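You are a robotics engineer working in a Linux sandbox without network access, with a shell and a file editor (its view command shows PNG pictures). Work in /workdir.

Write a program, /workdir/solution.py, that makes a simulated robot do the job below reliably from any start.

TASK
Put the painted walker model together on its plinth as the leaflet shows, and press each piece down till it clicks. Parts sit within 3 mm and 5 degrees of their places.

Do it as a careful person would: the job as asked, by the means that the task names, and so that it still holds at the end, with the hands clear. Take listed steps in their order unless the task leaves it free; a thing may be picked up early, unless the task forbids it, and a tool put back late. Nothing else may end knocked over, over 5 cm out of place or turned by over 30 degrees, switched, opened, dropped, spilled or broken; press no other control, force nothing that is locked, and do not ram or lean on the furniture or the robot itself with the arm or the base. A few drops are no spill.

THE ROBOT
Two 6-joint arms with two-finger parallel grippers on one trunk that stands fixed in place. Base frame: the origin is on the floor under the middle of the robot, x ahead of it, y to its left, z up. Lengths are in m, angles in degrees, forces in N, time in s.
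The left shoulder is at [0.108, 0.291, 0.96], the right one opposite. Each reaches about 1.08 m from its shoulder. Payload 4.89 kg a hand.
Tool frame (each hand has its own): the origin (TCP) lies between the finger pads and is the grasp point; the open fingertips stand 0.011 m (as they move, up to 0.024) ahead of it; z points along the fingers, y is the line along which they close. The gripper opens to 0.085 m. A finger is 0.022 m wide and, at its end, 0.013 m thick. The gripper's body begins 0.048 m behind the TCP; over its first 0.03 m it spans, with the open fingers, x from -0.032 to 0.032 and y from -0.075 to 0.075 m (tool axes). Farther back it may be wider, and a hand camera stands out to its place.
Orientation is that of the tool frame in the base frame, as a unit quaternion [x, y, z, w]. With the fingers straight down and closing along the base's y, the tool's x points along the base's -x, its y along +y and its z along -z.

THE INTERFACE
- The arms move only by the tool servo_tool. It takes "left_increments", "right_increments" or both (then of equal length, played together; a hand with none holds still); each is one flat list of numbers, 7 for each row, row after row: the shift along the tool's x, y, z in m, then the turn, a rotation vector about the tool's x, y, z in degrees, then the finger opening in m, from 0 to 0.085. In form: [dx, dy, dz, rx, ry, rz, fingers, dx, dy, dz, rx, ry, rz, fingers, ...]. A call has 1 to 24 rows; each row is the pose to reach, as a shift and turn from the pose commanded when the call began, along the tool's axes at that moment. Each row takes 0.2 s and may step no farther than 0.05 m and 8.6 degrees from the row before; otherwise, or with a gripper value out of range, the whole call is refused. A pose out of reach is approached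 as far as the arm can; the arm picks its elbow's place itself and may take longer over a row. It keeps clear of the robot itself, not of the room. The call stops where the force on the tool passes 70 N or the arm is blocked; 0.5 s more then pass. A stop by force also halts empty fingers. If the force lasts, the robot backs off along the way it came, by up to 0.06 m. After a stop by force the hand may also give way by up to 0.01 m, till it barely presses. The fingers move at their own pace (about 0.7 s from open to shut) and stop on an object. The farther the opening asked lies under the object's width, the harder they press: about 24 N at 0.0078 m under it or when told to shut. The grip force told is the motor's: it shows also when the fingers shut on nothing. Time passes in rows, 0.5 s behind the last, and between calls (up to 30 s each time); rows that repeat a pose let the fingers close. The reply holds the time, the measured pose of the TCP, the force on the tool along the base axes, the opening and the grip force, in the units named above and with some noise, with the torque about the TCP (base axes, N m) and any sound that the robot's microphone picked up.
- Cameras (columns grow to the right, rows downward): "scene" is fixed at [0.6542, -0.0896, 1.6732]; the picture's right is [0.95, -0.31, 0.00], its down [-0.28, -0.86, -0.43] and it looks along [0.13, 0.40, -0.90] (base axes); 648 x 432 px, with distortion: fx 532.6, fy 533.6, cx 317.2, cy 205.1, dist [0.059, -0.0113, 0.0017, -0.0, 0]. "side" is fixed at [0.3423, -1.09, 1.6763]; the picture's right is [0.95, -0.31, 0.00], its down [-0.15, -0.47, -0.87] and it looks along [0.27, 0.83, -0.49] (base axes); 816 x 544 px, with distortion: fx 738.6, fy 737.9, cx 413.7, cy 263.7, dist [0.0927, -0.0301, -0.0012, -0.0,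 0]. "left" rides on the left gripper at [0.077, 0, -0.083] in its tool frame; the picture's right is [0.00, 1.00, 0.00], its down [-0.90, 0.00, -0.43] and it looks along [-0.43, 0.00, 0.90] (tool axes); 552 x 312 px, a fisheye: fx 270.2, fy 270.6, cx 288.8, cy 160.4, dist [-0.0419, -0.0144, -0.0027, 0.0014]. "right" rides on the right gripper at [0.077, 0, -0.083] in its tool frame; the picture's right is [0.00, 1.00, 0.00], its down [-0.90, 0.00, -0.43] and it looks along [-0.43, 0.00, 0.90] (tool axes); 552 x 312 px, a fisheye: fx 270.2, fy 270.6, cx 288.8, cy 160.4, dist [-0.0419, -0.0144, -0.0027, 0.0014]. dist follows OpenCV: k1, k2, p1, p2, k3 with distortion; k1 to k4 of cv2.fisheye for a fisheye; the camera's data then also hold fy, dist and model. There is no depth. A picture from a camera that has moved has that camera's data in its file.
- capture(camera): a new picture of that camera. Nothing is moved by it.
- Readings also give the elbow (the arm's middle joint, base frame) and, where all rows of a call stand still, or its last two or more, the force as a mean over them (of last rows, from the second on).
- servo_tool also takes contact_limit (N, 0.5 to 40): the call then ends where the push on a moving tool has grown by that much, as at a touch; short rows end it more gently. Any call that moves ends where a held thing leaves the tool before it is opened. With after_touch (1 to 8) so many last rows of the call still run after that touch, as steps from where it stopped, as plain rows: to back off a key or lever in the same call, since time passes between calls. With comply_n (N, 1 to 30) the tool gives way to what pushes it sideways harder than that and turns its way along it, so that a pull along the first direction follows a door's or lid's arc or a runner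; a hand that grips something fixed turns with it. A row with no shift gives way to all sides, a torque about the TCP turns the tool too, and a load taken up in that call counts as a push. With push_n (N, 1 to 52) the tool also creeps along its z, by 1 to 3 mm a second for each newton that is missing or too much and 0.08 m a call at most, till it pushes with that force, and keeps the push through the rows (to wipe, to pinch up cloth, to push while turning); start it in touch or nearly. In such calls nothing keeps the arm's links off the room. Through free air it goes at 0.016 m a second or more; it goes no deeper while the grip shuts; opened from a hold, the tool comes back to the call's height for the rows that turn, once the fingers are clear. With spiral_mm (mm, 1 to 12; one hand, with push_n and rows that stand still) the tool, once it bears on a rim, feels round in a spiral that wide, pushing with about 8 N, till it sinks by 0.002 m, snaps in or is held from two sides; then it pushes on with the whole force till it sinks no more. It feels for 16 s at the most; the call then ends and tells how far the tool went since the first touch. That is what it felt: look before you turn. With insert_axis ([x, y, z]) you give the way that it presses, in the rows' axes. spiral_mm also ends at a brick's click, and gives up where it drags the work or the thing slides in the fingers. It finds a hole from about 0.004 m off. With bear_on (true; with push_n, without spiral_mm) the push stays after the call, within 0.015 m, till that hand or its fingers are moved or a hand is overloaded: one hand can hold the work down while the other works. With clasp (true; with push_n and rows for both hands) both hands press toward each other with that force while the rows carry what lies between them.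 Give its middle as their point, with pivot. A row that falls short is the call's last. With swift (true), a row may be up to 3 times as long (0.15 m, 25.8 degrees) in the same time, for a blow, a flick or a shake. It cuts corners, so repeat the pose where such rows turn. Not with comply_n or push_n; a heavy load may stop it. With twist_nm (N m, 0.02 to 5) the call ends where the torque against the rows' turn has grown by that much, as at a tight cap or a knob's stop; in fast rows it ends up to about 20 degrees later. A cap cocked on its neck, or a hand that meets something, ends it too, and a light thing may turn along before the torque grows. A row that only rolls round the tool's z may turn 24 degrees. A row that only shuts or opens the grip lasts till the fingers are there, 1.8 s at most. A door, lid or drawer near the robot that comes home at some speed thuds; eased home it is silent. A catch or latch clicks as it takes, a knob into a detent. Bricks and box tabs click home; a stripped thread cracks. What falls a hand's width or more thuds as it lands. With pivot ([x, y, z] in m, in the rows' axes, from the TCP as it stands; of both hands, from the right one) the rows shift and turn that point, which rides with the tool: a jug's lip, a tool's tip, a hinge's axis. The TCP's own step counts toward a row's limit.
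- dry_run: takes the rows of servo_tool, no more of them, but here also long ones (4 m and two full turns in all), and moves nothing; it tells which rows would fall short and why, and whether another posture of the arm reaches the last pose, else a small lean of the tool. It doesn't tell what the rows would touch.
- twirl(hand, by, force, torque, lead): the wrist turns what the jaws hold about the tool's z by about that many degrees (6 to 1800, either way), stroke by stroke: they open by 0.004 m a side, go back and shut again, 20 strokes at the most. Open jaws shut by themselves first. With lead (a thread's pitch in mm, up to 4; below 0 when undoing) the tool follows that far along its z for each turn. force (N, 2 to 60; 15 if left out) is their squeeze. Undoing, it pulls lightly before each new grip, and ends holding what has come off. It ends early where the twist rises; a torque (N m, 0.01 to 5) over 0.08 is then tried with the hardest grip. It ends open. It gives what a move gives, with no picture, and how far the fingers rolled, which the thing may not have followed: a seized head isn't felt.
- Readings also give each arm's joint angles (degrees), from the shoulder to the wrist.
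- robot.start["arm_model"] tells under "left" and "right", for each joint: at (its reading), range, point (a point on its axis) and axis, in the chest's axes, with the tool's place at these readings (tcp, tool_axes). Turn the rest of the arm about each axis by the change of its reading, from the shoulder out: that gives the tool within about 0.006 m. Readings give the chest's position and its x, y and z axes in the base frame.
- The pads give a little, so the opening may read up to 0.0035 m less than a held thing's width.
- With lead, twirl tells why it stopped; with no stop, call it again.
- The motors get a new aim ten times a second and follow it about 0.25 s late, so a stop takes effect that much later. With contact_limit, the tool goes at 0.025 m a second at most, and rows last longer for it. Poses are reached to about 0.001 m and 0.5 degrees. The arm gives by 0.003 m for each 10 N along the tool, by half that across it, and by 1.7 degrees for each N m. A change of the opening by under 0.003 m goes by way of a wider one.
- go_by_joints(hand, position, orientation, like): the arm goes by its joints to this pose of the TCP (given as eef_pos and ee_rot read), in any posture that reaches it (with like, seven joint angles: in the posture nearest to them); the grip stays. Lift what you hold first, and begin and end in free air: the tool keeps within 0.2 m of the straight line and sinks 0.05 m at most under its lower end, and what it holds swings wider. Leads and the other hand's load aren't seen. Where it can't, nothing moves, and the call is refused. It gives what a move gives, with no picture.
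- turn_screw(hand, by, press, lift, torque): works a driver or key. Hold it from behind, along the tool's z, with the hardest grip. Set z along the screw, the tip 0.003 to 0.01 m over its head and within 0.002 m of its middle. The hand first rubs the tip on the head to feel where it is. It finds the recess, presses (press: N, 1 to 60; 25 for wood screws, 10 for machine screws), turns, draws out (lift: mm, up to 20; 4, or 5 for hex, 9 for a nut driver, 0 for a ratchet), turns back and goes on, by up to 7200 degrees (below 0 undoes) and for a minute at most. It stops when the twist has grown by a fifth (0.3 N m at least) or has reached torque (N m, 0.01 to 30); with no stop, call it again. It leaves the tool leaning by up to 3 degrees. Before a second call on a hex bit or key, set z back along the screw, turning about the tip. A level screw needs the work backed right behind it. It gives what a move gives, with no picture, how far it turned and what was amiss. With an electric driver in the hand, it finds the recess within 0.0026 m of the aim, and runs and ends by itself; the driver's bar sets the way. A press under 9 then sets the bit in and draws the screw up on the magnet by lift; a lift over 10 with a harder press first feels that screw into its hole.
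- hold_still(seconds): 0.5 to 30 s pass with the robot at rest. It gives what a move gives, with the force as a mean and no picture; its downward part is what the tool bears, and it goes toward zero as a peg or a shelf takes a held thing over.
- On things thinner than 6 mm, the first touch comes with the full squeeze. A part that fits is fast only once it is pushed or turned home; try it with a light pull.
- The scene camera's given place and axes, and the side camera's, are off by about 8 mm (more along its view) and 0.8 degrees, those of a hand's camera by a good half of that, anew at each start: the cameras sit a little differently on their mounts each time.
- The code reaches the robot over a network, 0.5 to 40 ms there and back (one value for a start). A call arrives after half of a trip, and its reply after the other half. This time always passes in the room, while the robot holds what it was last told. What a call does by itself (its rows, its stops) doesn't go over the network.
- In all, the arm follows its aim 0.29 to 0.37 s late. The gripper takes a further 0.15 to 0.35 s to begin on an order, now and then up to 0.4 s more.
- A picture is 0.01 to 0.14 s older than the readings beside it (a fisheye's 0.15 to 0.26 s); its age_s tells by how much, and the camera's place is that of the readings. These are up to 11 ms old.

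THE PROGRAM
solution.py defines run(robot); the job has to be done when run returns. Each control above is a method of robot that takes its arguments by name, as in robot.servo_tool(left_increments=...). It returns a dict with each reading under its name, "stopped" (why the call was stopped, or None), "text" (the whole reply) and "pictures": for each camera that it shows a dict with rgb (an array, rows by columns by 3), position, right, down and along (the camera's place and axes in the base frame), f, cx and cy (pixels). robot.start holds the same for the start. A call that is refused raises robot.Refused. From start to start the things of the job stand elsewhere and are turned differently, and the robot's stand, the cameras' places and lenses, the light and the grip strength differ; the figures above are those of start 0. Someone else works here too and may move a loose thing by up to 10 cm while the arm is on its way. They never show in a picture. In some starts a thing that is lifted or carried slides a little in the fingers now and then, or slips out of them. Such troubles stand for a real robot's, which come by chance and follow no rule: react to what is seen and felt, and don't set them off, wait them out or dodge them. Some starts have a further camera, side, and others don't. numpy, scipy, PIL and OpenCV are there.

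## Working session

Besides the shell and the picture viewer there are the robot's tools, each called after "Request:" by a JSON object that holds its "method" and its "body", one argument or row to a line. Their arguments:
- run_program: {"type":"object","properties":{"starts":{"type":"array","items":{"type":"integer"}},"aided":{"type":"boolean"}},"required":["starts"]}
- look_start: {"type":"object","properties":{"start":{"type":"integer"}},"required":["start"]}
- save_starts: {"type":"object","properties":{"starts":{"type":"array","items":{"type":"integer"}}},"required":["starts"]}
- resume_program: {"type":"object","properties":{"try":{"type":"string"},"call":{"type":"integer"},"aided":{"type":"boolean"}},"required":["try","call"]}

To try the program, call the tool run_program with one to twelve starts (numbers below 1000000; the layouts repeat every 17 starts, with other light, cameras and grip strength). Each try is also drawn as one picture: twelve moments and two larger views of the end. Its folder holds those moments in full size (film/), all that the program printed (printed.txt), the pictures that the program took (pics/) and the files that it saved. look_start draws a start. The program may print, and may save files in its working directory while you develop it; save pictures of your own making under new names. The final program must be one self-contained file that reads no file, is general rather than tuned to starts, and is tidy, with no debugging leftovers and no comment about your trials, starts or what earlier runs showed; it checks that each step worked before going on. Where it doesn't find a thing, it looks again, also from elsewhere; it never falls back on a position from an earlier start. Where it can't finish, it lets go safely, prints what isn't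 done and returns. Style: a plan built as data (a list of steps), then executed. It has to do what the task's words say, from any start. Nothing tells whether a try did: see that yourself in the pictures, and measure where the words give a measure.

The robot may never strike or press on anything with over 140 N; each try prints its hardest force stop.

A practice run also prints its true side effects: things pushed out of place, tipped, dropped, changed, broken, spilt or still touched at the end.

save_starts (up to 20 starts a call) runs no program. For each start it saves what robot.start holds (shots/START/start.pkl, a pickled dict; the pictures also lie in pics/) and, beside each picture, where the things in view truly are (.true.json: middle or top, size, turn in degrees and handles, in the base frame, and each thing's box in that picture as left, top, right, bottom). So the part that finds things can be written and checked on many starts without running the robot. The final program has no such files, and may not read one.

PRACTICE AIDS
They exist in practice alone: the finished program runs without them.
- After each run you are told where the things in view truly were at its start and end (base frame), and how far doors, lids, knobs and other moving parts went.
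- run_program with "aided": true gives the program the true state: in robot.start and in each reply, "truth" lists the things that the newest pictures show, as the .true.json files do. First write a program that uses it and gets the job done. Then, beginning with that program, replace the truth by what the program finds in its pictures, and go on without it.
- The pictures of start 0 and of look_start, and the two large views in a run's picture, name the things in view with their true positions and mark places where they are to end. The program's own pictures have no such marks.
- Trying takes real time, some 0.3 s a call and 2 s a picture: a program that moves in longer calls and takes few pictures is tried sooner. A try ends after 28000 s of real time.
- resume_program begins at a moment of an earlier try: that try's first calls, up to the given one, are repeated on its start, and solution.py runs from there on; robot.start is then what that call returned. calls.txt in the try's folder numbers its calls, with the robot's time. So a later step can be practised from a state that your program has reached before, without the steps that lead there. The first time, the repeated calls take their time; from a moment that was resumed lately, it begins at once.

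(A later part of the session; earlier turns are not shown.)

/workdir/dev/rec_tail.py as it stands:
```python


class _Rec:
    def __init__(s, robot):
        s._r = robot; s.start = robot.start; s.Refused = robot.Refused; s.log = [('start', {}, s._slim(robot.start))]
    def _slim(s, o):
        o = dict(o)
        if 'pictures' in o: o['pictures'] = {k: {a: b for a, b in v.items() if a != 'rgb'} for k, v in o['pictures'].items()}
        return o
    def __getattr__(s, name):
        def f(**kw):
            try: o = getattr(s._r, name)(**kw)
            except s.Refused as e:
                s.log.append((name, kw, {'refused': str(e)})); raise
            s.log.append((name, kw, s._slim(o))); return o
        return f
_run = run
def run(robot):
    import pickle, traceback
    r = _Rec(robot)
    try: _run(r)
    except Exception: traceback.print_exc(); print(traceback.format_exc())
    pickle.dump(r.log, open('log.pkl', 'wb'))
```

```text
truly, at the end (base frame, m): walker plinth middle [0.711, 0.29, 0.763], turned -105.0 degrees; red leg middle [0.974, 0.297, 0.772], turned -22.0 degrees; yellow leg middle [0.971, 0.075, 0.772], turned -7.0 degrees; hip block middle [0.702, 0.459, 0.752], turned 32.0 degrees; green torso middle [0.863, 0.3, 0.762], turned -79.0 degrees; cream cockpit middle [0.88, 0.491, 0.756], turned -111.0 degrees; black engine middle [0.808, 0.105, 0.756], turned 94.0 degrees; copper exhaust pipe middle [0.736, 0.138, 0.759], turned -142.0 degrees; copper exhaust pipe middle [0.819, 0.162, 0.759], turned 68.0 degrees; drill arm middle [0.796, 0.445, 0.769], turned 93.0 degrees; red shoulder dome middle [0.972, 0.379, 0.748], turned 158.0 degrees; claw arm middle [0.931, 0.153, 0.769], turned 174.0 degrees; yellow shoulder dome middle [0.84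, 0.213, 0.748], turned -153.0 degrees; white signal pod middle [0.653, 0.15, 0.751], turned 67.0 degrees; radar dish middle [0.75, 0.539, 0.75], turned -146.0 degrees; short castle wall middle [0.778, 0.012, 0.761], turned -4.0 degrees
[ 1.8  0.6 -0.7 -0.2 -0.2  0.1] [351. -24.] [-24.6, -17.3, 0.0, 110.7, 93.4, 89.7, -24.5]
[ 1.2  1.   1.2 -0.1  0.1  0.1] [127.   9.] [1.2, 44.1, 0.0, 65.2, 89.0, 93.6, -9.5]
[-1.5 -0.  -0.5 -0.3  0.  -0.1] [325.  70.] [-10.0, 28.3, 0.0, 106.1, 141.2, 71.7, -70.0]
[-0.   0.9  0.  -0.  -0.2  0.1] [242. 113.] [-1.6, 31.1, 0.0, 90.4, 121.7, 90.3, -112.9]
[-0.1 -0.4 -0.6  0.  -0.1 -0.1] [350. 159.] [3.3, 28.2, 0.0, 110.5, 157.7, 97.6, -159.2]
[-0.8  0.1  0.7  0.2  0.   0.4] [252. -38.] [-0.3, 32.6, 0.0, 92.8, 125.1, 89.6, 38.0]
[ 1.5  0.1 -0.1  0.  -0.4  0. ] [254. -81.] [-7.0, 29.9, 0.0, 93.0, 120.7, 75.1, 81.4]
[-0.6 -0.6 -0.2 -0.2 -0.1 -0.2] [ 197. -142.] [2.8, 38.3, 0.0, 81.2, 111.9, 95.8, 142.1]
[-0.3  0.9  0.6 -0.1 -0.2 -0.1] [112.  10.] [-16.4, 43.4, 0.0, 61.0, 94.1, 91.9, -9.7]
[ 1.  -2.1 -1.2  0.2 -0.   0.1] [20.  9.] [-11.0, 63.3, 0.0, 25.8, 88.6, 89.8, -8.7]
[-1.   0.6  2.1  0.2  0.1 -0. ] [38.  9.] [0.7, 59.0, 0.0, 34.7, 93.1, 89.9, -9.0]
[ 1.9  1.   2.4 -0.   0.1  0. ] [55.  9.] [12.8, 54.7, 0.0, 43.0, 97.1, 90.1, -9.2]
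[-1.9 -2.3 -1.6  0.   0.1 -0.2] [155.  10.] [13.5, 37.4, 0.0, 70.9, 97.9, 91.8, -9.9]
[-0.4  0.6 -1.3 -0.1 -0.1 -0.1] [110.  10.] [-1.2, 43.8, 0.0, 59.9, 93.5, 91.9, -9.6]

start 4: the program ran to its end; ended at 39 s after 29 calls; force stops 0; side effects: none; picture: runs/008_start4/film.png
truly, at the start (base frame, m): walker plinth middle [0.799, 0.179, 0.763], turned -83.0 degrees; red leg middle [1.05, 0.266, 0.772], turned 152.0 degrees; yellow leg middle [0.945, -0.03, 0.772], turned 33.0 degrees; hip block middle [0.811, 0.366, 0.752], turned -41.0 degrees; green torso middle [0.937, 0.172, 0.762], turned 19.0 degrees; cream cockpit middle [0.753, 0.444, 0.756], turned 0.0 degrees; black engine middle [0.798, 0.041, 0.756], turned -168.0 degrees; copper exhaust pipe middle [0.864, 0.067, 0.759], turned -27.0 degrees; copper exhaust pipe middle [1.072, 0.218, 0.759], turned -33.0 degrees; drill arm middle [0.93, 0.314, 0.769], turned 141.0 degrees; red shoulder dome middle [0.943, 0.44, 0.748], turned 171.0 degrees; claw arm middle [0.928, 0.064, 0.769], turned -175.0 degrees; yellow shoulder dome middle [0.823, -0.022, 0.748], turned -133.0 degrees; white signal pod middle [0.766, -0.009, 0.751], turned -21.0 degrees; radar dish middle [0.742, 0.307, 0.75], turned -91.0 degrees; round battlement middle [0.778, -0.09, 0.749], turned -90.0 degrees
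truly, at the end (base frame, m): walker plinth middle [0.799, 0.179, 0.763], turned -83.0 degrees; red leg middle [1.05, 0.266, 0.772], turned 152.0 degrees; yellow leg middle [0.945, -0.03, 0.772], turned 33.0 degrees; hip block middle [0.811, 0.366, 0.752], turned -41.0 degrees; green torso middle [0.937, 0.172, 0.762], turned 19.0 degrees; cream cockpit middle [0.753, 0.444, 0.756], turned 0.0 degrees; black engine middle [0.798, 0.041, 0.756], turned -168.0 degrees; copper exhaust pipe middle [0.864, 0.067, 0.759], turned -27.0 degrees; copper exhaust pipe middle [1.072, 0.218, 0.759], turned -33.0 degrees; drill arm middle [0.93, 0.314, 0.769], turned 141.0 degrees; red shoulder dome middle [0.943, 0.44, 0.748], turned 171.0 degrees; claw arm middle [0.928, 0.064, 0.769], turned -175.0 degrees; yellow shoulder dome middle [0.823, -0.022, 0.748], turned -133.0 degrees; white signal pod middle [0.766, -0.009, 0.751], turned -21.0 degrees; radar dish middle [0.742, 0.307, 0.75], turned -91.0 degrees; walker leaflet middle [1.207, 0.235, 0.873], turned -88.0 degrees
[-0.9  0.4 -0.6 -0.3 -0.1  0.1] [351. -24.] [-24.4, -16.9, 0.0, 110.4, 93.6, 89.7, -24.4]
[-1.1 -0.1  0.3  0.   0.1  0.1] [15.  8.] [9.4, 67.1, 0.0, 21.3, 68.0, 93.0, -8.2]
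[ 0.8 -0.6 -1.4 -0.  -0.1 -0.1] [212.  67.] [-0.1, 40.3, 0.0, 84.8, 132.7, 71.8, -66.9]
[ 0.1 -0.4 -0.1 -0.2 -0.1  0.2] [130. 111.] [7.1, 45.2, 0.0, 66.0, 111.6, 90.3, -111.1]
[-0.4  0.4  0.   0.1 -0.1 -0.1] [236. 158.] [11.5, 39.7, 0.0, 89.4, 147.9, 98.1, -157.8]
[-0.4  0.   0.4 -0.3 -0.1 -0.1] [140. -40.] [8.3, 46.4, 0.0, 67.8, 113.7, 90.0, 40.3]
[ 0.2 -0.4 -0.3  0.  -0.1  0.1] [144. -84.] [2.3, 43.9, 0.0, 69.0, 111.4, 74.7, 83.9]
[ 0.3  0.2 -0.1 -0.1  0.1  0. ] [  84. -143.] [10.8, 53.8, 0.0, 52.7, 99.0, 95.6, 143.1]
[ 1.   0.5 -0.1  0.1 -0.4 -0. ] [116.  10.] [-9.3, 42.5, 0.0, 62.5, 94.9, 91.6, -9.8]
[-0.4  0.1  1.4  0.1  0.4  0.1] [87.  9.] [-10.2, 51.6, 0.0, 52.8, 113.4, 88.5, -9.4]
[ 0.3 -0.7  0.7 -0.2 -0.  -0.1] [30.  9.] [1.5, 62.9, 0.0, 31.1, 103.3, 88.7, -8.5]
[-0.4  0.5 -0.5  0.2  0.2 -0.1] [43.  8.] [11.7, 62.7, 0.0, 37.0, 118.8, 86.9, -8.3]
[ 0.3  0.1  0.7 -0.4 -0.4 -0.1] [57.  9.] [17.1, 54.1, 0.0, 43.9, 98.0, 90.4, -9.0]
[-0.9  0.6  0.1  0.1  0.2  0.1] [24.  9.] [4.4, 61.7, 0.0, 26.6, 77.7, 91.6, -8.8]

start 5: the program ran to its end; ended at 40 s after 29 calls; force stops 0; side effects: none; picture: runs/008_start5/film.png
truly, at the start (base frame, m): walker plinth middle [0.762, 0.275, 0.763], turned -90.0 degrees; red leg middle [0.946, 0.363, 0.772], turned 65.0 degrees; yellow leg middle [0.795, 0.136, 0.772], turned 15.0 degrees; hip block middle [0.735, 0.403, 0.752], turned -44.0 degrees; green torso middle [0.849, 0.421, 0.762], turned -32.0 degrees; cream cockpit middle [0.99, 0.491, 0.756], turned 103.0 degrees; black engine middle [1.016, 0.199, 0.756], turned -119.0 degrees; copper exhaust pipe middle [0.882, 0.139, 0.759], turned 4.0 degrees; copper exhaust pipe middle [0.682, 0.391, 0.759], turned -168.0 degrees; drill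 arm middle [0.727, 0.487, 0.769], turned 7.0 degrees; red shoulder dome middle [1.024, 0.413, 0.748], turned 107.0 degrees; claw arm middle [0.903, 0.246, 0.769], turned 115.0 degrees; yellow shoulder dome middle [0.879, 0.056, 0.748], turned -88.0 degrees; white signal pod middle [0.731, 0.091, 0.751], turned -150.0 degrees; radar dish middle [0.795, 0.558, 0.75], turned -83.0 degrees; round battlement middle [0.728, 0.01, 0.749], turned -90.0 degrees
truly, at the end (base frame, m): walker plinth middle [0.762, 0.275, 0.763], turned -90.0 degrees; red leg middle [0.946, 0.363, 0.772], turned 65.0 degrees; yellow leg middle [0.795, 0.136, 0.772], turned 15.0 degrees; hip block middle [0.735, 0.403, 0.752], turned -44.0 degrees; green torso middle [0.849, 0.421, 0.762], turned -32.0 degrees; cream cockpit middle [0.99, 0.491, 0.756], turned 103.0 degrees; black engine middle [1.016, 0.199, 0.756], turned -119.0 degrees; copper exhaust pipe middle [0.882, 0.139, 0.759], turned 4.0 degrees; copper exhaust pipe middle [0.682, 0.391, 0.759], turned -168.0 degrees; drill arm middle [0.727, 0.487, 0.769], turned 7.0 degrees; red shoulder dome middle [1.024, 0.413, 0.748], turned 107.0 degrees; claw arm middle [0.903, 0.246, 0.769], turned 115.0 degrees; yellow shoulder dome middle [0.879, 0.056, 0.748], turned -88.0 degrees; white signal pod middle [0.731, 0.091, 0.751], turned -150.0 degrees; radar dish middle [0.795, 0.558, 0.75], turned -83.0 degrees; walker leaflet middle [1.164, 0.254, 0.873], turned -88.0 degrees
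[ 0.5  1.  -0.4 -0.3 -0.1  0.1] [351. -24.] [-24.5, -17.1, 0.0, 110.6, 93.5, 89.7, -24.4]
[-0.3 -0.9  1.7 -0.1 -0.1  0.1] [75.  9.] [2.4, 52.5, 0.0, 49.9, 82.2, 93.3, -8.8]
[ 0.5 -0.4 -1.7 -0.   0.2 -0.1] [272.  69.] [-8.0, 33.7, 0.0, 96.5, 137.1, 71.9, -68.5]
[ 0.8  1.  -0.2 -0.1 -0.2 -0.1] [190. 112.] [-0.3, 37.5, 0.0, 79.6, 117.3, 90.3, -111.8]
[ 0.3 -1.   0.2  0.  -0.2 -0.1] [297. 159.] [4.3, 33.4, 0.0, 101.0, 153.2, 97.7, -158.5]
[ 1.1 -0.3 -0.7 -0.1 -0.2  0.2] [200. -39.] [1.1, 38.5, 0.0, 82.0, 120.3, 89.8, 39.3]
[-0.1 -1.2 -0.2 -0.  -0.1  0.1] [203. -83.] [-5.5, 36.4, 0.0, 82.3, 116.7, 74.7, 82.4]
[-0.2  1.  -0.3  0.   0.5 -0.2] [ 145. -143.] [3.8, 44.6, 0.0, 70.0, 107.5, 95.5, 142.6]
[ 0.5  0.2  1.1 -0.2  0.3  0. ] [120.  10.] [-16.6, 42.4, 0.0, 62.7, 94.5, 91.9, -9.8]
[-0.4  0.3  0.9  0.3  0.1  0.1] [18.  9.] [-14.1, 64.3, 0.0, 24.0, 87.7, 89.8, -9.0]
[-1.5  0.2  0.5 -0.4  0.2 -0.1] [69.  9.] [-2.7, 54.7, 0.0, 46.7, 110.8, 88.9, -9.0]
[-1.5  1.9 -0.4 -0.1 -0.4 -0.1] [49.  9.] [8.8, 58.4, 0.0, 39.8, 108.0, 88.4, -8.9]
[ 2.7 -1.5 -0.8  0.1 -0.1  0.3] [69.  9.] [12.7, 50.3, 0.0, 48.2, 88.2, 91.6, -9.5]
[-0.3  0.7  3.9  0.  -0.  -0.2] [69.  9.] [-1.7, 50.8, 0.0, 48.1, 88.5, 91.7, -9.1]

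start 6: the program ran to its end; ended at 41 s after 29 calls; force stops 0; side effects: none; picture: runs/008_start6/film.png
truly, at the start (base frame, m): walker plinth middle [0.712, 0.272, 0.763], turned -84.0 degrees; red leg middle [0.889, 0.473, 0.772], turned -29.0 degrees; yellow leg middle [0.951, 0.071, 0.772], turned 91.0 degrees; hip block middle [0.806, 0.46, 0.752], turned 26.0 degrees; green torso middle [0.839, 0.3, 0.762], turned -92.0 degrees; cream cockpit middle [0.719, 0.393, 0.756], turned 154.0 degrees; black engine middle [0.676, 0.153, 0.756], turned -10.0 degrees; copper exhaust pipe middle [0.861, 0.211, 0.759], turned 91.0 degrees; copper exhaust pipe middle [0.821, 0.395, 0.759], turned -43.0 degrees; drill arm middle [0.688, 0.519, 0.769], turned -155.0 degrees; red shoulder dome middle [0.938, 0.414, 0.748], turned 18.0 degrees; claw arm middle [0.759, 0.118, 0.769], turned -90.0 degrees; yellow shoulder dome middle [0.842, 0.06, 0.748], turned 179.0 degrees; white signal pod middle [0.765, 0.06, 0.751], turned 166.0 degrees; radar dish middle [0.796, 0.577, 0.75], turned -100.0 degrees; round battlement middle [0.678, 0.01, 0.749], turned -90.0 degrees
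truly, at the end (base frame, m): walker plinth middle [0.712, 0.272, 0.763], turned -84.0 degrees; red leg middle [0.889, 0.473, 0.772], turned -29.0 degrees; yellow leg middle [0.951, 0.071, 0.772], turned 91.0 degrees; hip block middle [0.806, 0.46, 0.752], turned 26.0 degrees; green torso middle [0.839, 0.3, 0.762], turned -92.0 degrees; cream cockpit middle [0.719, 0.393, 0.756], turned 154.0 degrees; black engine middle [0.676, 0.153, 0.756], turned -10.0 degrees; copper exhaust pipe middle [0.861, 0.211, 0.759], turned 91.0 degrees; copper exhaust pipe middle [0.821, 0.395, 0.759], turned -43.0 degrees; drill arm middle [0.688, 0.519, 0.769], turned -155.0 degrees; red shoulder dome middle [0.938, 0.414, 0.748], turned 18.0 degrees; claw arm middle [0.759, 0.118, 0.769], turned -90.0 degrees; yellow shoulder dome middle [0.842, 0.06, 0.748], turned 179.0 degrees; white signal pod middle [0.765, 0.06, 0.751], turned 166.0 degrees; radar dish middle [0.796, 0.577, 0.75], turned -100.0 degrees; walker leaflet middle [1.103, 0.232, 0.873], turned -87.0 degrees
[-0.6  1.2  0.1 -0.2 -0.2  0. ] [351. -24.] [-24.3, -17.0, 0.0, 110.5, 93.6, 89.7, -24.3]
[ 2.   0.9 -1.9  0.1 -0.1 -0.1] [122.   9.] [2.7, 44.6, 0.0, 63.9, 88.3, 93.3, -9.3]
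[-0.7  0.3  2.6  0.2  0.1  0. ] [320.  70.] [-8.4, 29.2, 0.0, 105.0, 140.5, 71.6, -70.3]
[ 0.2  0.7 -0.9 -0.   0.2 -0.2] [237. 113.] [0.1, 31.7, 0.0, 89.5, 121.3, 90.6, -112.5]
[-1.1 -0.1  0.7  0.1 -0.1  0.3] [346. 159.] [4.9, 28.8, 0.0, 109.7, 157.5, 97.6, -159.5]
[-0.2  0.5 -0.3  0.4  0.2  0.1] [248. -39.] [1.1, 33.0, 0.0, 92.0, 124.6, 89.3, 38.2]
[ 0.6 -0.9  0.2 -0.  -0.3 -0.1] [250. -81.] [-5.5, 30.7, 0.0, 91.9, 120.2, 75.0, 81.5]
[-0.5  0.4 -0.8 -0.1  0.2 -0.3] [ 192. -142.] [4.4, 38.7, 0.0, 80.6, 112.0, 95.7, 142.2]
[-1.   0.2 -0.1  0.2 -0.   0.3] [191.  11.] [-18.3, 32.3, 0.0, 79.8, 101.7, 91.9, -11.2]
[ 0.8 -1.4  0.6 -0.4  0.3 -0.1] [16.  9.] [-15.5, 63.7, 0.0, 22.9, 75.9, 92.0, -8.3]
[ 0.4  1.3 -1.2  0.1 -0.4  0. ] [53.  9.] [-3.7, 54.9, 0.0, 42.2, 97.0, 89.9, -9.3]
[-0.   1.1  1.8  0.   0.3  0.1] [16.  9.] [8.7, 65.5, 0.0, 21.8, 86.6, 90.1, -8.9]
[ 0.3 -1.1  0.2 -0.  -0.2 -0. ] [100.  10.] [13.2, 45.2, 0.0, 57.8, 92.8, 91.8, -9.4]
[-1.9 -0.7 -1.7 -0.1  0.1  0. ] [122.  10.] [-2.0, 42.2, 0.0, 62.8, 94.5, 92.0, -9.7]

start 7: the program ran to its end; ended at 40 s after 29 calls; force stops 0; side effects: none; picture: runs/008_start7/film.png
truly, at the start (base frame, m): walker plinth middle [0.812, 0.175, 0.763], turned -90.0 degrees; red leg middle [0.894, 0.434, 0.772], turned -172.0 degrees; yellow leg middle [1.053, -0.021, 0.772], turned -85.0 degrees; hip block middle [0.808, 0.311, 0.752], turned 93.0 degrees; green torso middle [1.007, 0.173, 0.762], turned -18.0 degrees; cream cockpit middle [0.942, 0.384, 0.756], turned -137.0 degrees; black engine middle [0.757, 0.046, 0.756], turned 128.0 degrees; copper exhaust pipe middle [0.794, -0.042, 0.759], turned -102.0 degrees; copper exhaust pipe middle [0.862, -0.055, 0.759], turned 12.0 degrees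; drill arm middle [0.948, 0.273, 0.769], turned -3.0 degrees; red shoulder dome middle [0.823, 0.038, 0.748], turned 0.0 degrees; claw arm middle [0.997, 0.046, 0.769], turned -27.0 degrees; yellow shoulder dome middle [0.878, -0.01, 0.748], turned -93.0 degrees; white signal pod middle [0.744, -0.023, 0.751], turned -152.0 degrees; radar dish middle [0.786, 0.39, 0.75], turned -177.0 degrees; red thumb nut middle [0.472, 0.675, 0.824], turned 0.0 degrees
truly, at the end (base frame, m): walker plinth middle [0.812, 0.175, 0.763], turned -90.0 degrees; red leg middle [0.894, 0.434, 0.772], turned -172.0 degrees; yellow leg middle [1.053, -0.021, 0.772], turned -85.0 degrees; hip block middle [0.808, 0.311, 0.752], turned 93.0 degrees; green torso middle [1.007, 0.173, 0.762], turned -18.0 degrees; cream cockpit middle [0.942, 0.384, 0.756], turned -137.0 degrees; black engine middle [0.757, 0.046, 0.756], turned 128.0 degrees; copper exhaust pipe middle [0.794, -0.042, 0.759], turned -102.0 degrees; copper exhaust pipe middle [0.862, -0.055, 0.759], turned 12.0 degrees; drill arm middle [0.948, 0.273, 0.769], turned -3.0 degrees; red shoulder dome middle [0.823, 0.038, 0.748], turned 0.0 degrees; claw arm middle [0.997, 0.046, 0.769], turned -27.0 degrees; yellow shoulder dome middle [0.878, -0.01, 0.748], turned -93.0 degrees; white signal pod middle [0.744, -0.023, 0.751], turned -152.0 degrees; radar dish middle [0.786, 0.39, 0.75], turned -177.0 degrees; walker leaflet middle [1.19, 0.179, 0.873], turned -90.0 degrees
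[-0.2  1.8  0.7 -0.3 -0.2  0.1] [351. -24.] [-24.3, -17.0, 0.0, 110.7, 93.7, 89.7, -24.2]
[ 0.9 -1.1  0.4 -0.1  0.1 -0.1] [133.  10.] [8.2, 44.7, 0.0, 66.6, 110.7, 90.2, -9.8]
[ 0.3  0.6 -0.8  0.2 -0.2  0.2] [198.  66.] [0.2, 42.1, 0.0, 81.5, 131.1, 71.7, -66.9]
[ 0.5  0.4  0.2 -0.2  0.2 -0.3] [117. 111.] [7.3, 47.3, 0.0, 62.2, 109.9, 90.6, -110.4]
[-0.1 -0.5 -0.3 -0.1 -0.   0.3] [222. 158.] [11.5, 41.1, 0.0, 86.8, 146.9, 97.9, -158.1]
[-0.1 -0.7  0.4  0.1  0.  -0.1] [126. -40.] [8.4, 48.2, 0.0, 64.6, 112.5, 89.6, 40.4]
[ 0.1  0.4 -0.4 -0.2  0.2  0.1] [130. -84.] [2.5, 45.8, 0.0, 65.5, 109.5, 74.5, 84.0]
[ 0.1 -0.7 -0.   0.1 -0.2 -0.2] [  71. -143.] [10.9, 56.3, 0.0, 47.9, 96.5, 95.9, 143.5]
[ 1.2 -0.1  0.2 -0.1 -0.3  0. ] [76.  9.] [-8.3, 49.1, 0.0, 50.6, 89.6, 91.9, -9.3]
[ 0.4  1.1  0.8  0.1  0.2 -0.2] [45.  9.] [-8.1, 59.2, 0.0, 38.1, 106.5, 88.4, -8.7]
[ 0.1 -0.7  1.1  0.1 -0.1 -0. ] [72.  9.] [2.7, 57.0, 0.0, 48.7, 125.0, 87.0, -8.7]
[-0.  -1.  -0.5 -0.1  0.  -0.1] [36.  8.] [13.6, 64.4, 0.0, 33.8, 117.4, 87.2, -8.2]
[ 0.2  2.  -0.3 -0.  -0.   0.2] [57.  9.] [17.5, 54.3, 0.0, 43.3, 97.1, 90.0, -9.4]
[-0.3 -0.8 -0.8  0.1  0.1  0.2] [76.  9.] [4.5, 50.9, 0.0, 49.6, 99.8, 90.0, -9.4]

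start 8: the program ran to its end; ended at 39 s after 29 calls; force stops 0; side effects: none; picture: runs/008_start8/film.png
truly, at the start (base frame, m): walker plinth middle [0.728, 0.176, 0.763], turned -94.0 degrees; red leg middle [0.726, 0.039, 0.772], turned 70.0 degrees; yellow leg middle [0.834, 0.202, 0.772], turned 43.0 degrees; hip block middle [0.926, 0.307, 0.752], turned 83.0 degrees; green torso middle [0.938, 0.11, 0.762], turned 7.0 degrees; cream cockpit middle [0.747, 0.407, 0.756], turned -68.0 degrees; black engine middle [0.851, 0.3, 0.756], turned -8.0 degrees; copper exhaust pipe middle [0.664, 0.067, 0.759], turned 78.0 degrees; copper exhaust pipe middle [0.841, 0.053, 0.759], turned -145.0 degrees; drill arm middle [0.88, 0.398, 0.769], turned 25.0 degrees; red shoulder dome middle [0.65, 0.341, 0.748], turned 173.0 degrees; claw arm middle [0.953, 0.004, 0.769], turned 93.0 degrees; yellow shoulder dome middle [0.653, -0.024, 0.748], turned -160.0 degrees; white signal pod middle [0.843, 0.101, 0.751], turned 149.0 degrees; radar dish middle [0.777, 0.343, 0.75], turned -78.0 degrees; round battlement middle [0.678, -0.09, 0.749], turned -90.0 degrees
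truly, at the end (base frame, m): walker plinth middle [0.728, 0.176, 0.763], turned -94.0 degrees; red leg middle [0.726, 0.039, 0.772], turned 70.0 degrees; yellow leg middle [0.834, 0.202, 0.772], turned 43.0 degrees; hip block middle [0.926, 0.307, 0.752], turned 83.0 degrees; green torso middle [0.938, 0.11, 0.762], turned 7.0 degrees; cream cockpit middle [0.747, 0.407, 0.756], turned -68.0 degrees; black engine middle [0.851, 0.3, 0.756], turned -8.0 degrees; copper exhaust pipe middle [0.664, 0.067, 0.759], turned 78.0 degrees; copper exhaust pipe middle [0.841, 0.053, 0.759], turned -145.0 degrees; drill arm middle [0.88, 0.398, 0.769], turned 25.0 degrees; red shoulder dome middle [0.65, 0.341, 0.748], turned 173.0 degrees; claw arm middle [0.953, 0.004, 0.769], turned 93.0 degrees; yellow shoulder dome middle [0.653, -0.024, 0.748], turned -160.0 degrees; white signal pod middle [0.843, 0.101, 0.751], turned 149.0 degrees; radar dish middle [0.777, 0.343, 0.75], turned -78.0 degrees; walker leaflet middle [1.119, 0.304, 0.873], turned -90.0 degrees
[-1.4 -1.   0.6 -0.3 -0.1  0.1] [351. -24.] [-24.7, -16.8, 0.0, 110.5, 93.7, 89.6, -24.6]
[ 0.7 -1.4  2.  -0.  -0.1  0.1] [81.  9.] [10.7, 51.2, 0.0, 52.2, 83.3, 93.3, -8.8]
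[-0.1  1.1 -1.9  0.3  0.  -0. ] [278.  69.] [0.1, 33.3, 0.0, 97.1, 136.9, 71.7, -69.0]
[-0.2  0.   0.4 -0.3 -0.  -0.3] [195. 112.] [8.1, 36.6, 0.0, 81.3, 118.4, 90.4, -111.7]
[ 0.7 -0.  -1.2 -0.1 -0.2  0.1] [303. 159.] [12.6, 32.8, 0.0, 101.9, 153.5, 97.6, -158.8]
[-0.2  0.9  0.7 -0.2 -0.1 -0.1] [205. -39.] [9.3, 38.0, 0.0, 83.2, 120.8, 89.9, 39.3]
[-0.2 -0.5 -1.1  0.2  0.1  0.3] [208. -82.] [2.7, 35.5, 0.0, 83.8, 117.5, 74.5, 82.0]
[ 0.1  0.6  0.9  0.  -0.3  0.1] [ 150. -142.] [12.3, 44.4, 0.0, 70.4, 107.1, 96.0, 142.5]
[ 0.5 -1.1 -0.2  0.  -0.1 -0.2] [142.  10.] [-8.9, 38.9, 0.0, 68.7, 97.3, 91.8, -9.9]
[ 0.6  1.5  0.1 -0.1 -0.  -0. ] [40.  9.] [-7.2, 58.0, 0.0, 36.3, 93.8, 90.1, -9.0]
[-1.6 -0.8  0.6  0.1  0.2 -0.2] [80.  9.] [4.4, 52.8, 0.0, 50.4, 112.3, 88.3, -9.1]
[ 0.5  0.2 -1.8 -0.  -0.   0.1] [49.  9.] [16.2, 58.1, 0.0, 40.0, 107.5, 88.6, -8.9]
[ 0.7 -0.5  2.5 -0.3 -0.3  0.3] [65.  9.] [20.7, 51.1, 0.0, 47.2, 88.4, 91.8, -9.4]
[ 1.6  1.4  0.4 -0.   0.  -0.3] [78.  9.] [6.1, 48.8, 0.0, 51.0, 89.4, 91.8, -9.1]

start 9: the program ran to its end; ended at 40 s after 29 calls; force stops 0; side effects: none; picture: runs/008_start9/film.png
truly, at the start (base frame, m): walker plinth middle [0.746, 0.276, 0.763], turned -93.0 degrees; red leg middle [0.727, 0.425, 0.772], turned -69.0 degrees; yellow leg middle [0.681, 0.158, 0.772], turned -59.0 degrees; hip block middle [0.846, 0.424, 0.752], turned -40.0 degrees; green torso middle [1.0, 0.17, 0.762], turned 161.0 degrees; cream cockpit middle [0.93, 0.281, 0.756], turned 46.0 degrees; black engine middle [0.874, 0.274, 0.756], turned -113.0 degrees; copper exhaust pipe middle [1.032, 0.294, 0.759], turned 51.0 degrees; copper exhaust pipe middle [0.69, 0.097, 0.759], turned -42.0 degrees; drill arm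 middle [0.814, 0.14, 0.769], turned -73.0 degrees; red shoulder dome middle [0.973, 0.484, 0.748], turned 61.0 degrees; claw arm middle [0.878, 0.34, 0.769], turned -91.0 degrees; yellow shoulder dome middle [0.81, 0.071, 0.748], turned 40.0 degrees; white signal pod middle [0.894, 0.103, 0.751], turned 31.0 degrees; radar dish middle [0.802, 0.502, 0.75], turned -158.0 degrees; round battlement middle [0.728, 0.01, 0.749], turned -90.0 degrees
truly, at the end (base frame, m): walker plinth middle [0.746, 0.276, 0.763], turned -93.0 degrees; red leg middle [0.727, 0.425, 0.772], turned -69.0 degrees; yellow leg middle [0.681, 0.158, 0.772], turned -59.0 degrees; hip block middle [0.846, 0.424, 0.752], turned -40.0 degrees; green torso middle [1.0, 0.17, 0.762], turned 161.0 degrees; cream cockpit middle [0.93, 0.281, 0.756], turned 46.0 degrees; black engine middle [0.874, 0.274, 0.756], turned -113.0 degrees; copper exhaust pipe middle [1.032, 0.294, 0.759], turned 51.0 degrees; copper exhaust pipe middle [0.69, 0.097, 0.759], turned -42.0 degrees; drill arm middle [0.814, 0.14, 0.769], turned -73.0 degrees; red shoulder dome middle [0.973, 0.484, 0.748], turned 61.0 degrees; claw arm middle [0.878, 0.34, 0.769], turned -91.0 degrees; yellow shoulder dome middle [0.81, 0.071, 0.748], turned 40.0 degrees; white signal pod middle [0.894, 0.103, 0.751], turned 31.0 degrees; radar dish middle [0.802, 0.502, 0.75], turned -158.0 degrees; short castle wall middle [0.828, 0.012, 0.761], turned -4.0 degrees
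[ 0.3 -0.5  0.1 -0.2 -0.1  0.1] [351. -24.] [-24.6, -17.1, 0.0, 110.7, 93.6, 89.7, -24.6]
[ 0.   0.4  0.1  0.1 -0.  -0.3] [91.  9.] [2.2, 49.8, 0.0, 54.5, 84.1, 93.2, -8.8]
[-0.1  0.8 -0.9  0.1 -0.   0.1] [288.  69.] [-8.4, 32.2, 0.0, 99.2, 138.1, 71.7, -69.3]
[-0.6 -0.   0.4 -0.1  0.3  0. ] [205. 112.] [-0.2, 35.4, 0.0, 83.3, 119.1, 90.6, -112.0]
[ 0.2 -0.1  0.3 -0.3 -0.3 -0. ] [313. 159.] [4.2, 31.9, 0.0, 103.9, 154.7, 97.4, -158.9]
[ 0.5  0.4 -0.6 -0.1 -0.3 -0. ] [216. -39.] [1.0, 36.7, 0.0, 85.5, 121.9, 90.0, 39.1]
[-0.4 -0.4 -0.  -0.   0.   0.2] [218. -82.] [-5.8, 34.4, 0.0, 85.7, 118.0, 74.5, 81.9]
[ 0.5  0.4  0.3 -0.  -0.1 -0.5] [ 160. -142.] [3.9, 43.0, 0.0, 72.9, 108.3, 95.8, 142.9]
[-1.2 -0.2  0.2  0.1 -0.   0. ] [124.  10.] [-16.6, 41.9, 0.0, 63.6, 95.1, 91.7, -10.0]
[ 0.3 -0.7  1.6  0.1  0.2  0.2] [23.  9.] [-13.4, 62.6, 0.0, 27.5, 89.5, 90.0, -8.9]
[-0.3 -0.3 -0.3 -0.4  0.3 -0. ] [82.  9.] [-2.0, 52.3, 0.0, 51.2, 112.7, 88.8, -8.9]
[ 1.2 -0.6 -0.5  0.3 -0.4  0.1] [68.  9.] [9.6, 54.0, 0.0, 48.3, 112.0, 88.1, -9.2]
[ 0.2  0.9 -1.5 -0.2  0.1  0.2] [90.  9.] [13.1, 47.0, 0.0, 54.1, 90.8, 92.0, -9.6]
[ 0.1 -0.2  1.1  0.   0.1  0. ] [82.  9.] [-1.5, 48.4, 0.0, 52.0, 90.0, 91.7, -9.4]

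start 10: the program ran to its end; ended at 40 s after 29 calls; force stops 0; side effects: none; picture: runs/008_start10/film.png
truly, at the start (base frame, m): walker plinth middle [0.704, 0.214, 0.763], turned -91.0 degrees; red leg middle [0.948, 0.341, 0.772], turned 75.0 degrees; yellow leg middle [0.672, 0.078, 0.772], turned 140.0 degrees; hip block middle [0.758, 0.389, 0.752], turned 172.0 degrees; green torso middle [0.84, 0.175, 0.762], turned -81.0 degrees; cream cockpit middle [0.836, 0.477, 0.756], turned 79.0 degrees; black engine middle [0.824, -0.019, 0.756], turned -166.0 degrees; copper exhaust pipe middle [0.959, 0.118, 0.759], turned -33.0 degrees; copper exhaust pipe middle [0.963, 0.186, 0.759], turned 48.0 degrees; drill arm middle [0.825, 0.319, 0.769], turned -92.0 degrees; red shoulder dome middle [0.916, 0.067, 0.748], turned -162.0 degrees; claw arm middle [0.93, -0.008, 0.769], turned -18.0 degrees; yellow shoulder dome middle [0.848, 0.053, 0.748], turned 48.0 degrees; white signal pod middle [0.723, 0.02, 0.751], turned 49.0 degrees; radar dish middle [0.751, 0.33, 0.75], turned 113.0 degrees; round battlement middle [0.678, -0.09, 0.749], turned -90.0 degrees
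truly, at the end (base frame, m): walker plinth middle [0.704, 0.214, 0.763], turned -91.0 degrees; red leg middle [0.948, 0.341, 0.772], turned 75.0 degrees; yellow leg middle [0.672, 0.078, 0.772], turned 140.0 degrees; hip block middle [0.758, 0.389, 0.752], turned 172.0 degrees; green torso middle [0.84, 0.175, 0.762], turned -81.0 degrees; cream cockpit middle [0.836, 0.477, 0.756], turned 79.0 degrees; black engine middle [0.824, -0.019, 0.756], turned -166.0 degrees; copper exhaust pipe middle [0.959, 0.118, 0.759], turned -33.0 degrees; copper exhaust pipe middle [0.963, 0.186, 0.759], turned 48.0 degrees; drill arm middle [0.825, 0.319, 0.769], turned -92.0 degrees; red shoulder dome middle [0.916, 0.067, 0.748], turned -162.0 degrees; claw arm middle [0.93, -0.008, 0.769], turned -18.0 degrees; yellow shoulder dome middle [0.848, 0.053, 0.748], turned 48.0 degrees; white signal pod middle [0.723, 0.02, 0.751], turned 49.0 degrees; radar dish middle [0.751, 0.33, 0.75], turned 113.0 degrees; walker leaflet middle [1.097, 0.18, 0.873], turned -91.0 degrees
[-1.4  0.2  1.7 -0.1 -0.1  0.1] [351. -24.] [-24.3, -16.8, 0.0, 110.7, 93.9, 89.8, -24.3]
[-1.7 -2.   2.2  0.1  0.  -0.1] [115.   9.] [8.0, 46.3, 0.0, 61.5, 87.5, 93.3, -9.0]
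[ 1.2  0.5 -3.   0.2  0.1  0.1] [313.  70.] [-3.5, 29.3, 0.0, 103.8, 139.6, 71.6, -70.2]
[-0.1 -0.2  0.1  0.1 -0.2  0. ] [230. 113.] [5.1, 32.5, 0.0, 88.1, 120.7, 90.3, -112.6]
[-0.2 -0.2  0.  -0.   0.4 -0.1] [338. 159.] [9.9, 29.5, 0.0, 108.6, 157.5, 97.7, -159.0]
[-1.  -0.3 -0.5 -0.3  0.   0.1] [240. -39.] [6.5, 34.1, 0.0, 89.9, 123.4, 89.9, 38.6]
[-1.6  0.8  0.3  0.3  0.2  0.2] [242. -81.] [-0.7, 31.3, 0.0, 91.1, 120.3, 74.5, 81.1]
[ 1.1  0.9 -0.7 -0.2 -0.3  0. ] [ 185. -142.] [9.6, 40.0, 0.0, 78.2, 110.4, 95.9, 142.3]
[ 0.1 -0.2  0.   0.2 -0.3  0. ] [176.  11.] [-12.8, 33.9, 0.0, 77.0, 100.9, 91.8, -10.7]
[-2.1 -1.1  1.1 -0.2  0.3 -0. ] [75.  9.] [-10.5, 51.6, 0.0, 48.4, 99.3, 90.4, -9.0]
[ 2.6  2.   1.6 -0.1 -0.3  0.1] [43.  9.] [1.9, 56.7, 0.0, 39.0, 95.5, 90.1, -9.2]
[-0.4 -4.3 -5.4  0.1 -0.  -0.5] [83.  9.] [13.8, 51.6, 0.0, 51.8, 112.8, 88.3, -8.6]
[-0.2  3.9  2.9 -0.   0.   0.3] [97. 10.] [18.0, 45.9, 0.0, 56.8, 92.3, 91.8, -10.0]
[-3.1  1.4 -4.2 -0.1 -0.1  0.2] [113.  10.] [3.1, 43.7, 0.0, 59.8, 93.3, 91.8, -10.0]

start 11: the program ran to its end; ended at 40 s after 29 calls; force stops 0; side effects: none; picture: runs/008_start11/film.png
truly, at the start (base frame, m): walker plinth middle [0.713, 0.2, 0.763], turned -91.0 degrees; red leg middle [0.663, 0.426, 0.772], turned -119.0 degrees; yellow leg middle [0.74, 0.076, 0.772], turned -127.0 degrees; hip block middle [0.863, 0.309, 0.752], turned 70.0 degrees; green torso middle [0.861, 0.208, 0.762], turned -84.0 degrees; cream cockpit middle [0.808, 0.335, 0.756], turned 165.0 degrees; black engine middle [0.806, 0.409, 0.756], turned 156.0 degrees; copper exhaust pipe middle [0.866, 0.078, 0.759], turned -87.0 degrees; copper exhaust pipe middle [0.931, 0.09, 0.759], turned -162.0 degrees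; drill arm middle [0.722, 0.557, 0.769], turned 179.0 degrees; red shoulder dome middle [0.917, 0.362, 0.748], turned 106.0 degrees; claw arm middle [0.816, 0.084, 0.769], turned -175.0 degrees; yellow shoulder dome middle [0.751, 0.345, 0.748], turned -53.0 degrees; white signal pod middle [0.685, 0.056, 0.751], turned 89.0 degrees; radar dish middle [0.698, 0.348, 0.75], turned -166.0 degrees; round battlement middle [0.678, -0.04, 0.749], turned -90.0 degrees
truly, at the end (base frame, m): walker plinth middle [0.713, 0.2, 0.763], turned -91.0 degrees; red leg middle [0.663, 0.426, 0.772], turned -119.0 degrees; yellow leg middle [0.74, 0.076, 0.772], turned -127.0 degrees; hip block middle [0.863, 0.309, 0.752], turned 70.0 degrees; green torso middle [0.861, 0.208, 0.762], turned -84.0 degrees; cream cockpit middle [0.808, 0.335, 0.756], turned 165.0 degrees; black engine middle [0.806, 0.409, 0.756], turned 156.0 degrees; copper exhaust pipe middle [0.866, 0.078, 0.759], turned -87.0 degrees; copper exhaust pipe middle [0.931, 0.09, 0.759], turned -162.0 degrees; drill arm middle [0.722, 0.557, 0.769], turned 179.0 degrees; red shoulder dome middle [0.917, 0.362, 0.748], turned 106.0 degrees; claw arm middle [0.816, 0.084, 0.769], turned -175.0 degrees; yellow shoulder dome middle [0.751, 0.345, 0.748], turned -53.0 degrees; white signal pod middle [0.685, 0.056, 0.751], turned 89.0 degrees; radar dish middle [0.698, 0.348, 0.75], turned -166.0 degrees; short castle wall middle [0.778, -0.038, 0.761], turned -4.0 degrees
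[ 0.5 -0.2 -1.3 -0.2 -0.2  0. ] [351. -24.] [-24.6, -17.1, 0.0, 110.5, 93.4, 89.7, -24.6]
[-0.6 -1.5  0.6 -0.1  0.2 -0. ] [102.   9.] [9.1, 48.2, 0.0, 57.7, 85.5, 93.5, -8.9]
[ 1.2  1.2 -1.4 -0.1  0.  -0. ] [300.  70.] [-2.2, 30.9, 0.0, 101.5, 139.1, 71.6, -69.6]
[-0.4 -0.   0.5 -0.1 -0.3  0.2] [217. 112.] [6.2, 34.0, 0.0, 85.7, 119.9, 90.2, -112.6]
[ 0.2  0.4 -0.7  0.3  0.2 -0.2] [325. 159.] [11.2, 30.7, 0.0, 106.1, 156.1, 98.0, -158.6]
[-0.6 -0.1  0.7 -0.2  0.1  0.4] [227. -39.] [7.5, 35.6, 0.0, 87.6, 122.7, 89.8, 38.6]
[-0.1  0.9 -1.   0.3  0.1 -0.3] [230. -82.] [0.6, 32.7, 0.0, 88.6, 119.3, 74.5, 82.1]
[ 0.4  0.3  0.3 -0.2  0.1  0.1] [ 172. -142.] [10.5, 41.5, 0.0, 75.8, 109.8, 95.7, 142.1]
[-1.1 -0.2 -0.2 -0.1  0.2  0.2] [168.  10.] [-11.4, 35.5, 0.0, 74.4, 99.4, 92.1, -10.6]
[-0.9  0.4 -0.2 -0.2 -0.  -0. ] [66.  9.] [-9.6, 52.7, 0.0, 46.4, 98.8, 90.2, -9.1]
[ 0.4  0.2 -1.   0.2 -0.1 -0.3] [31.  9.] [2.9, 60.1, 0.0, 32.2, 91.8, 90.0, -8.6]
[ 2.  -0.3 -0.8 -0.  -0.2  0.2] [69.  9.] [14.3, 53.9, 0.0, 48.4, 111.8, 88.4, -9.2]
[-0.7 -0.6 -0.6  0.   0.2 -0.3] [83.  9.] [19.1, 48.5, 0.0, 51.5, 89.5, 91.7, -9.0]
[-0.4  0.7  0.3  0.1 -0.2  0.4] [101.  10.] [4.1, 45.1, 0.0, 57.9, 92.8, 91.7, -10.1]
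```

```bash
cd /workdir/src; sed -i '/print(untwist/d' /tmp/survey.py; cat 10_math.py /tmp/survey.py ../dev/rec_tail.py > ../solution.py
```

```text
(no output)
```

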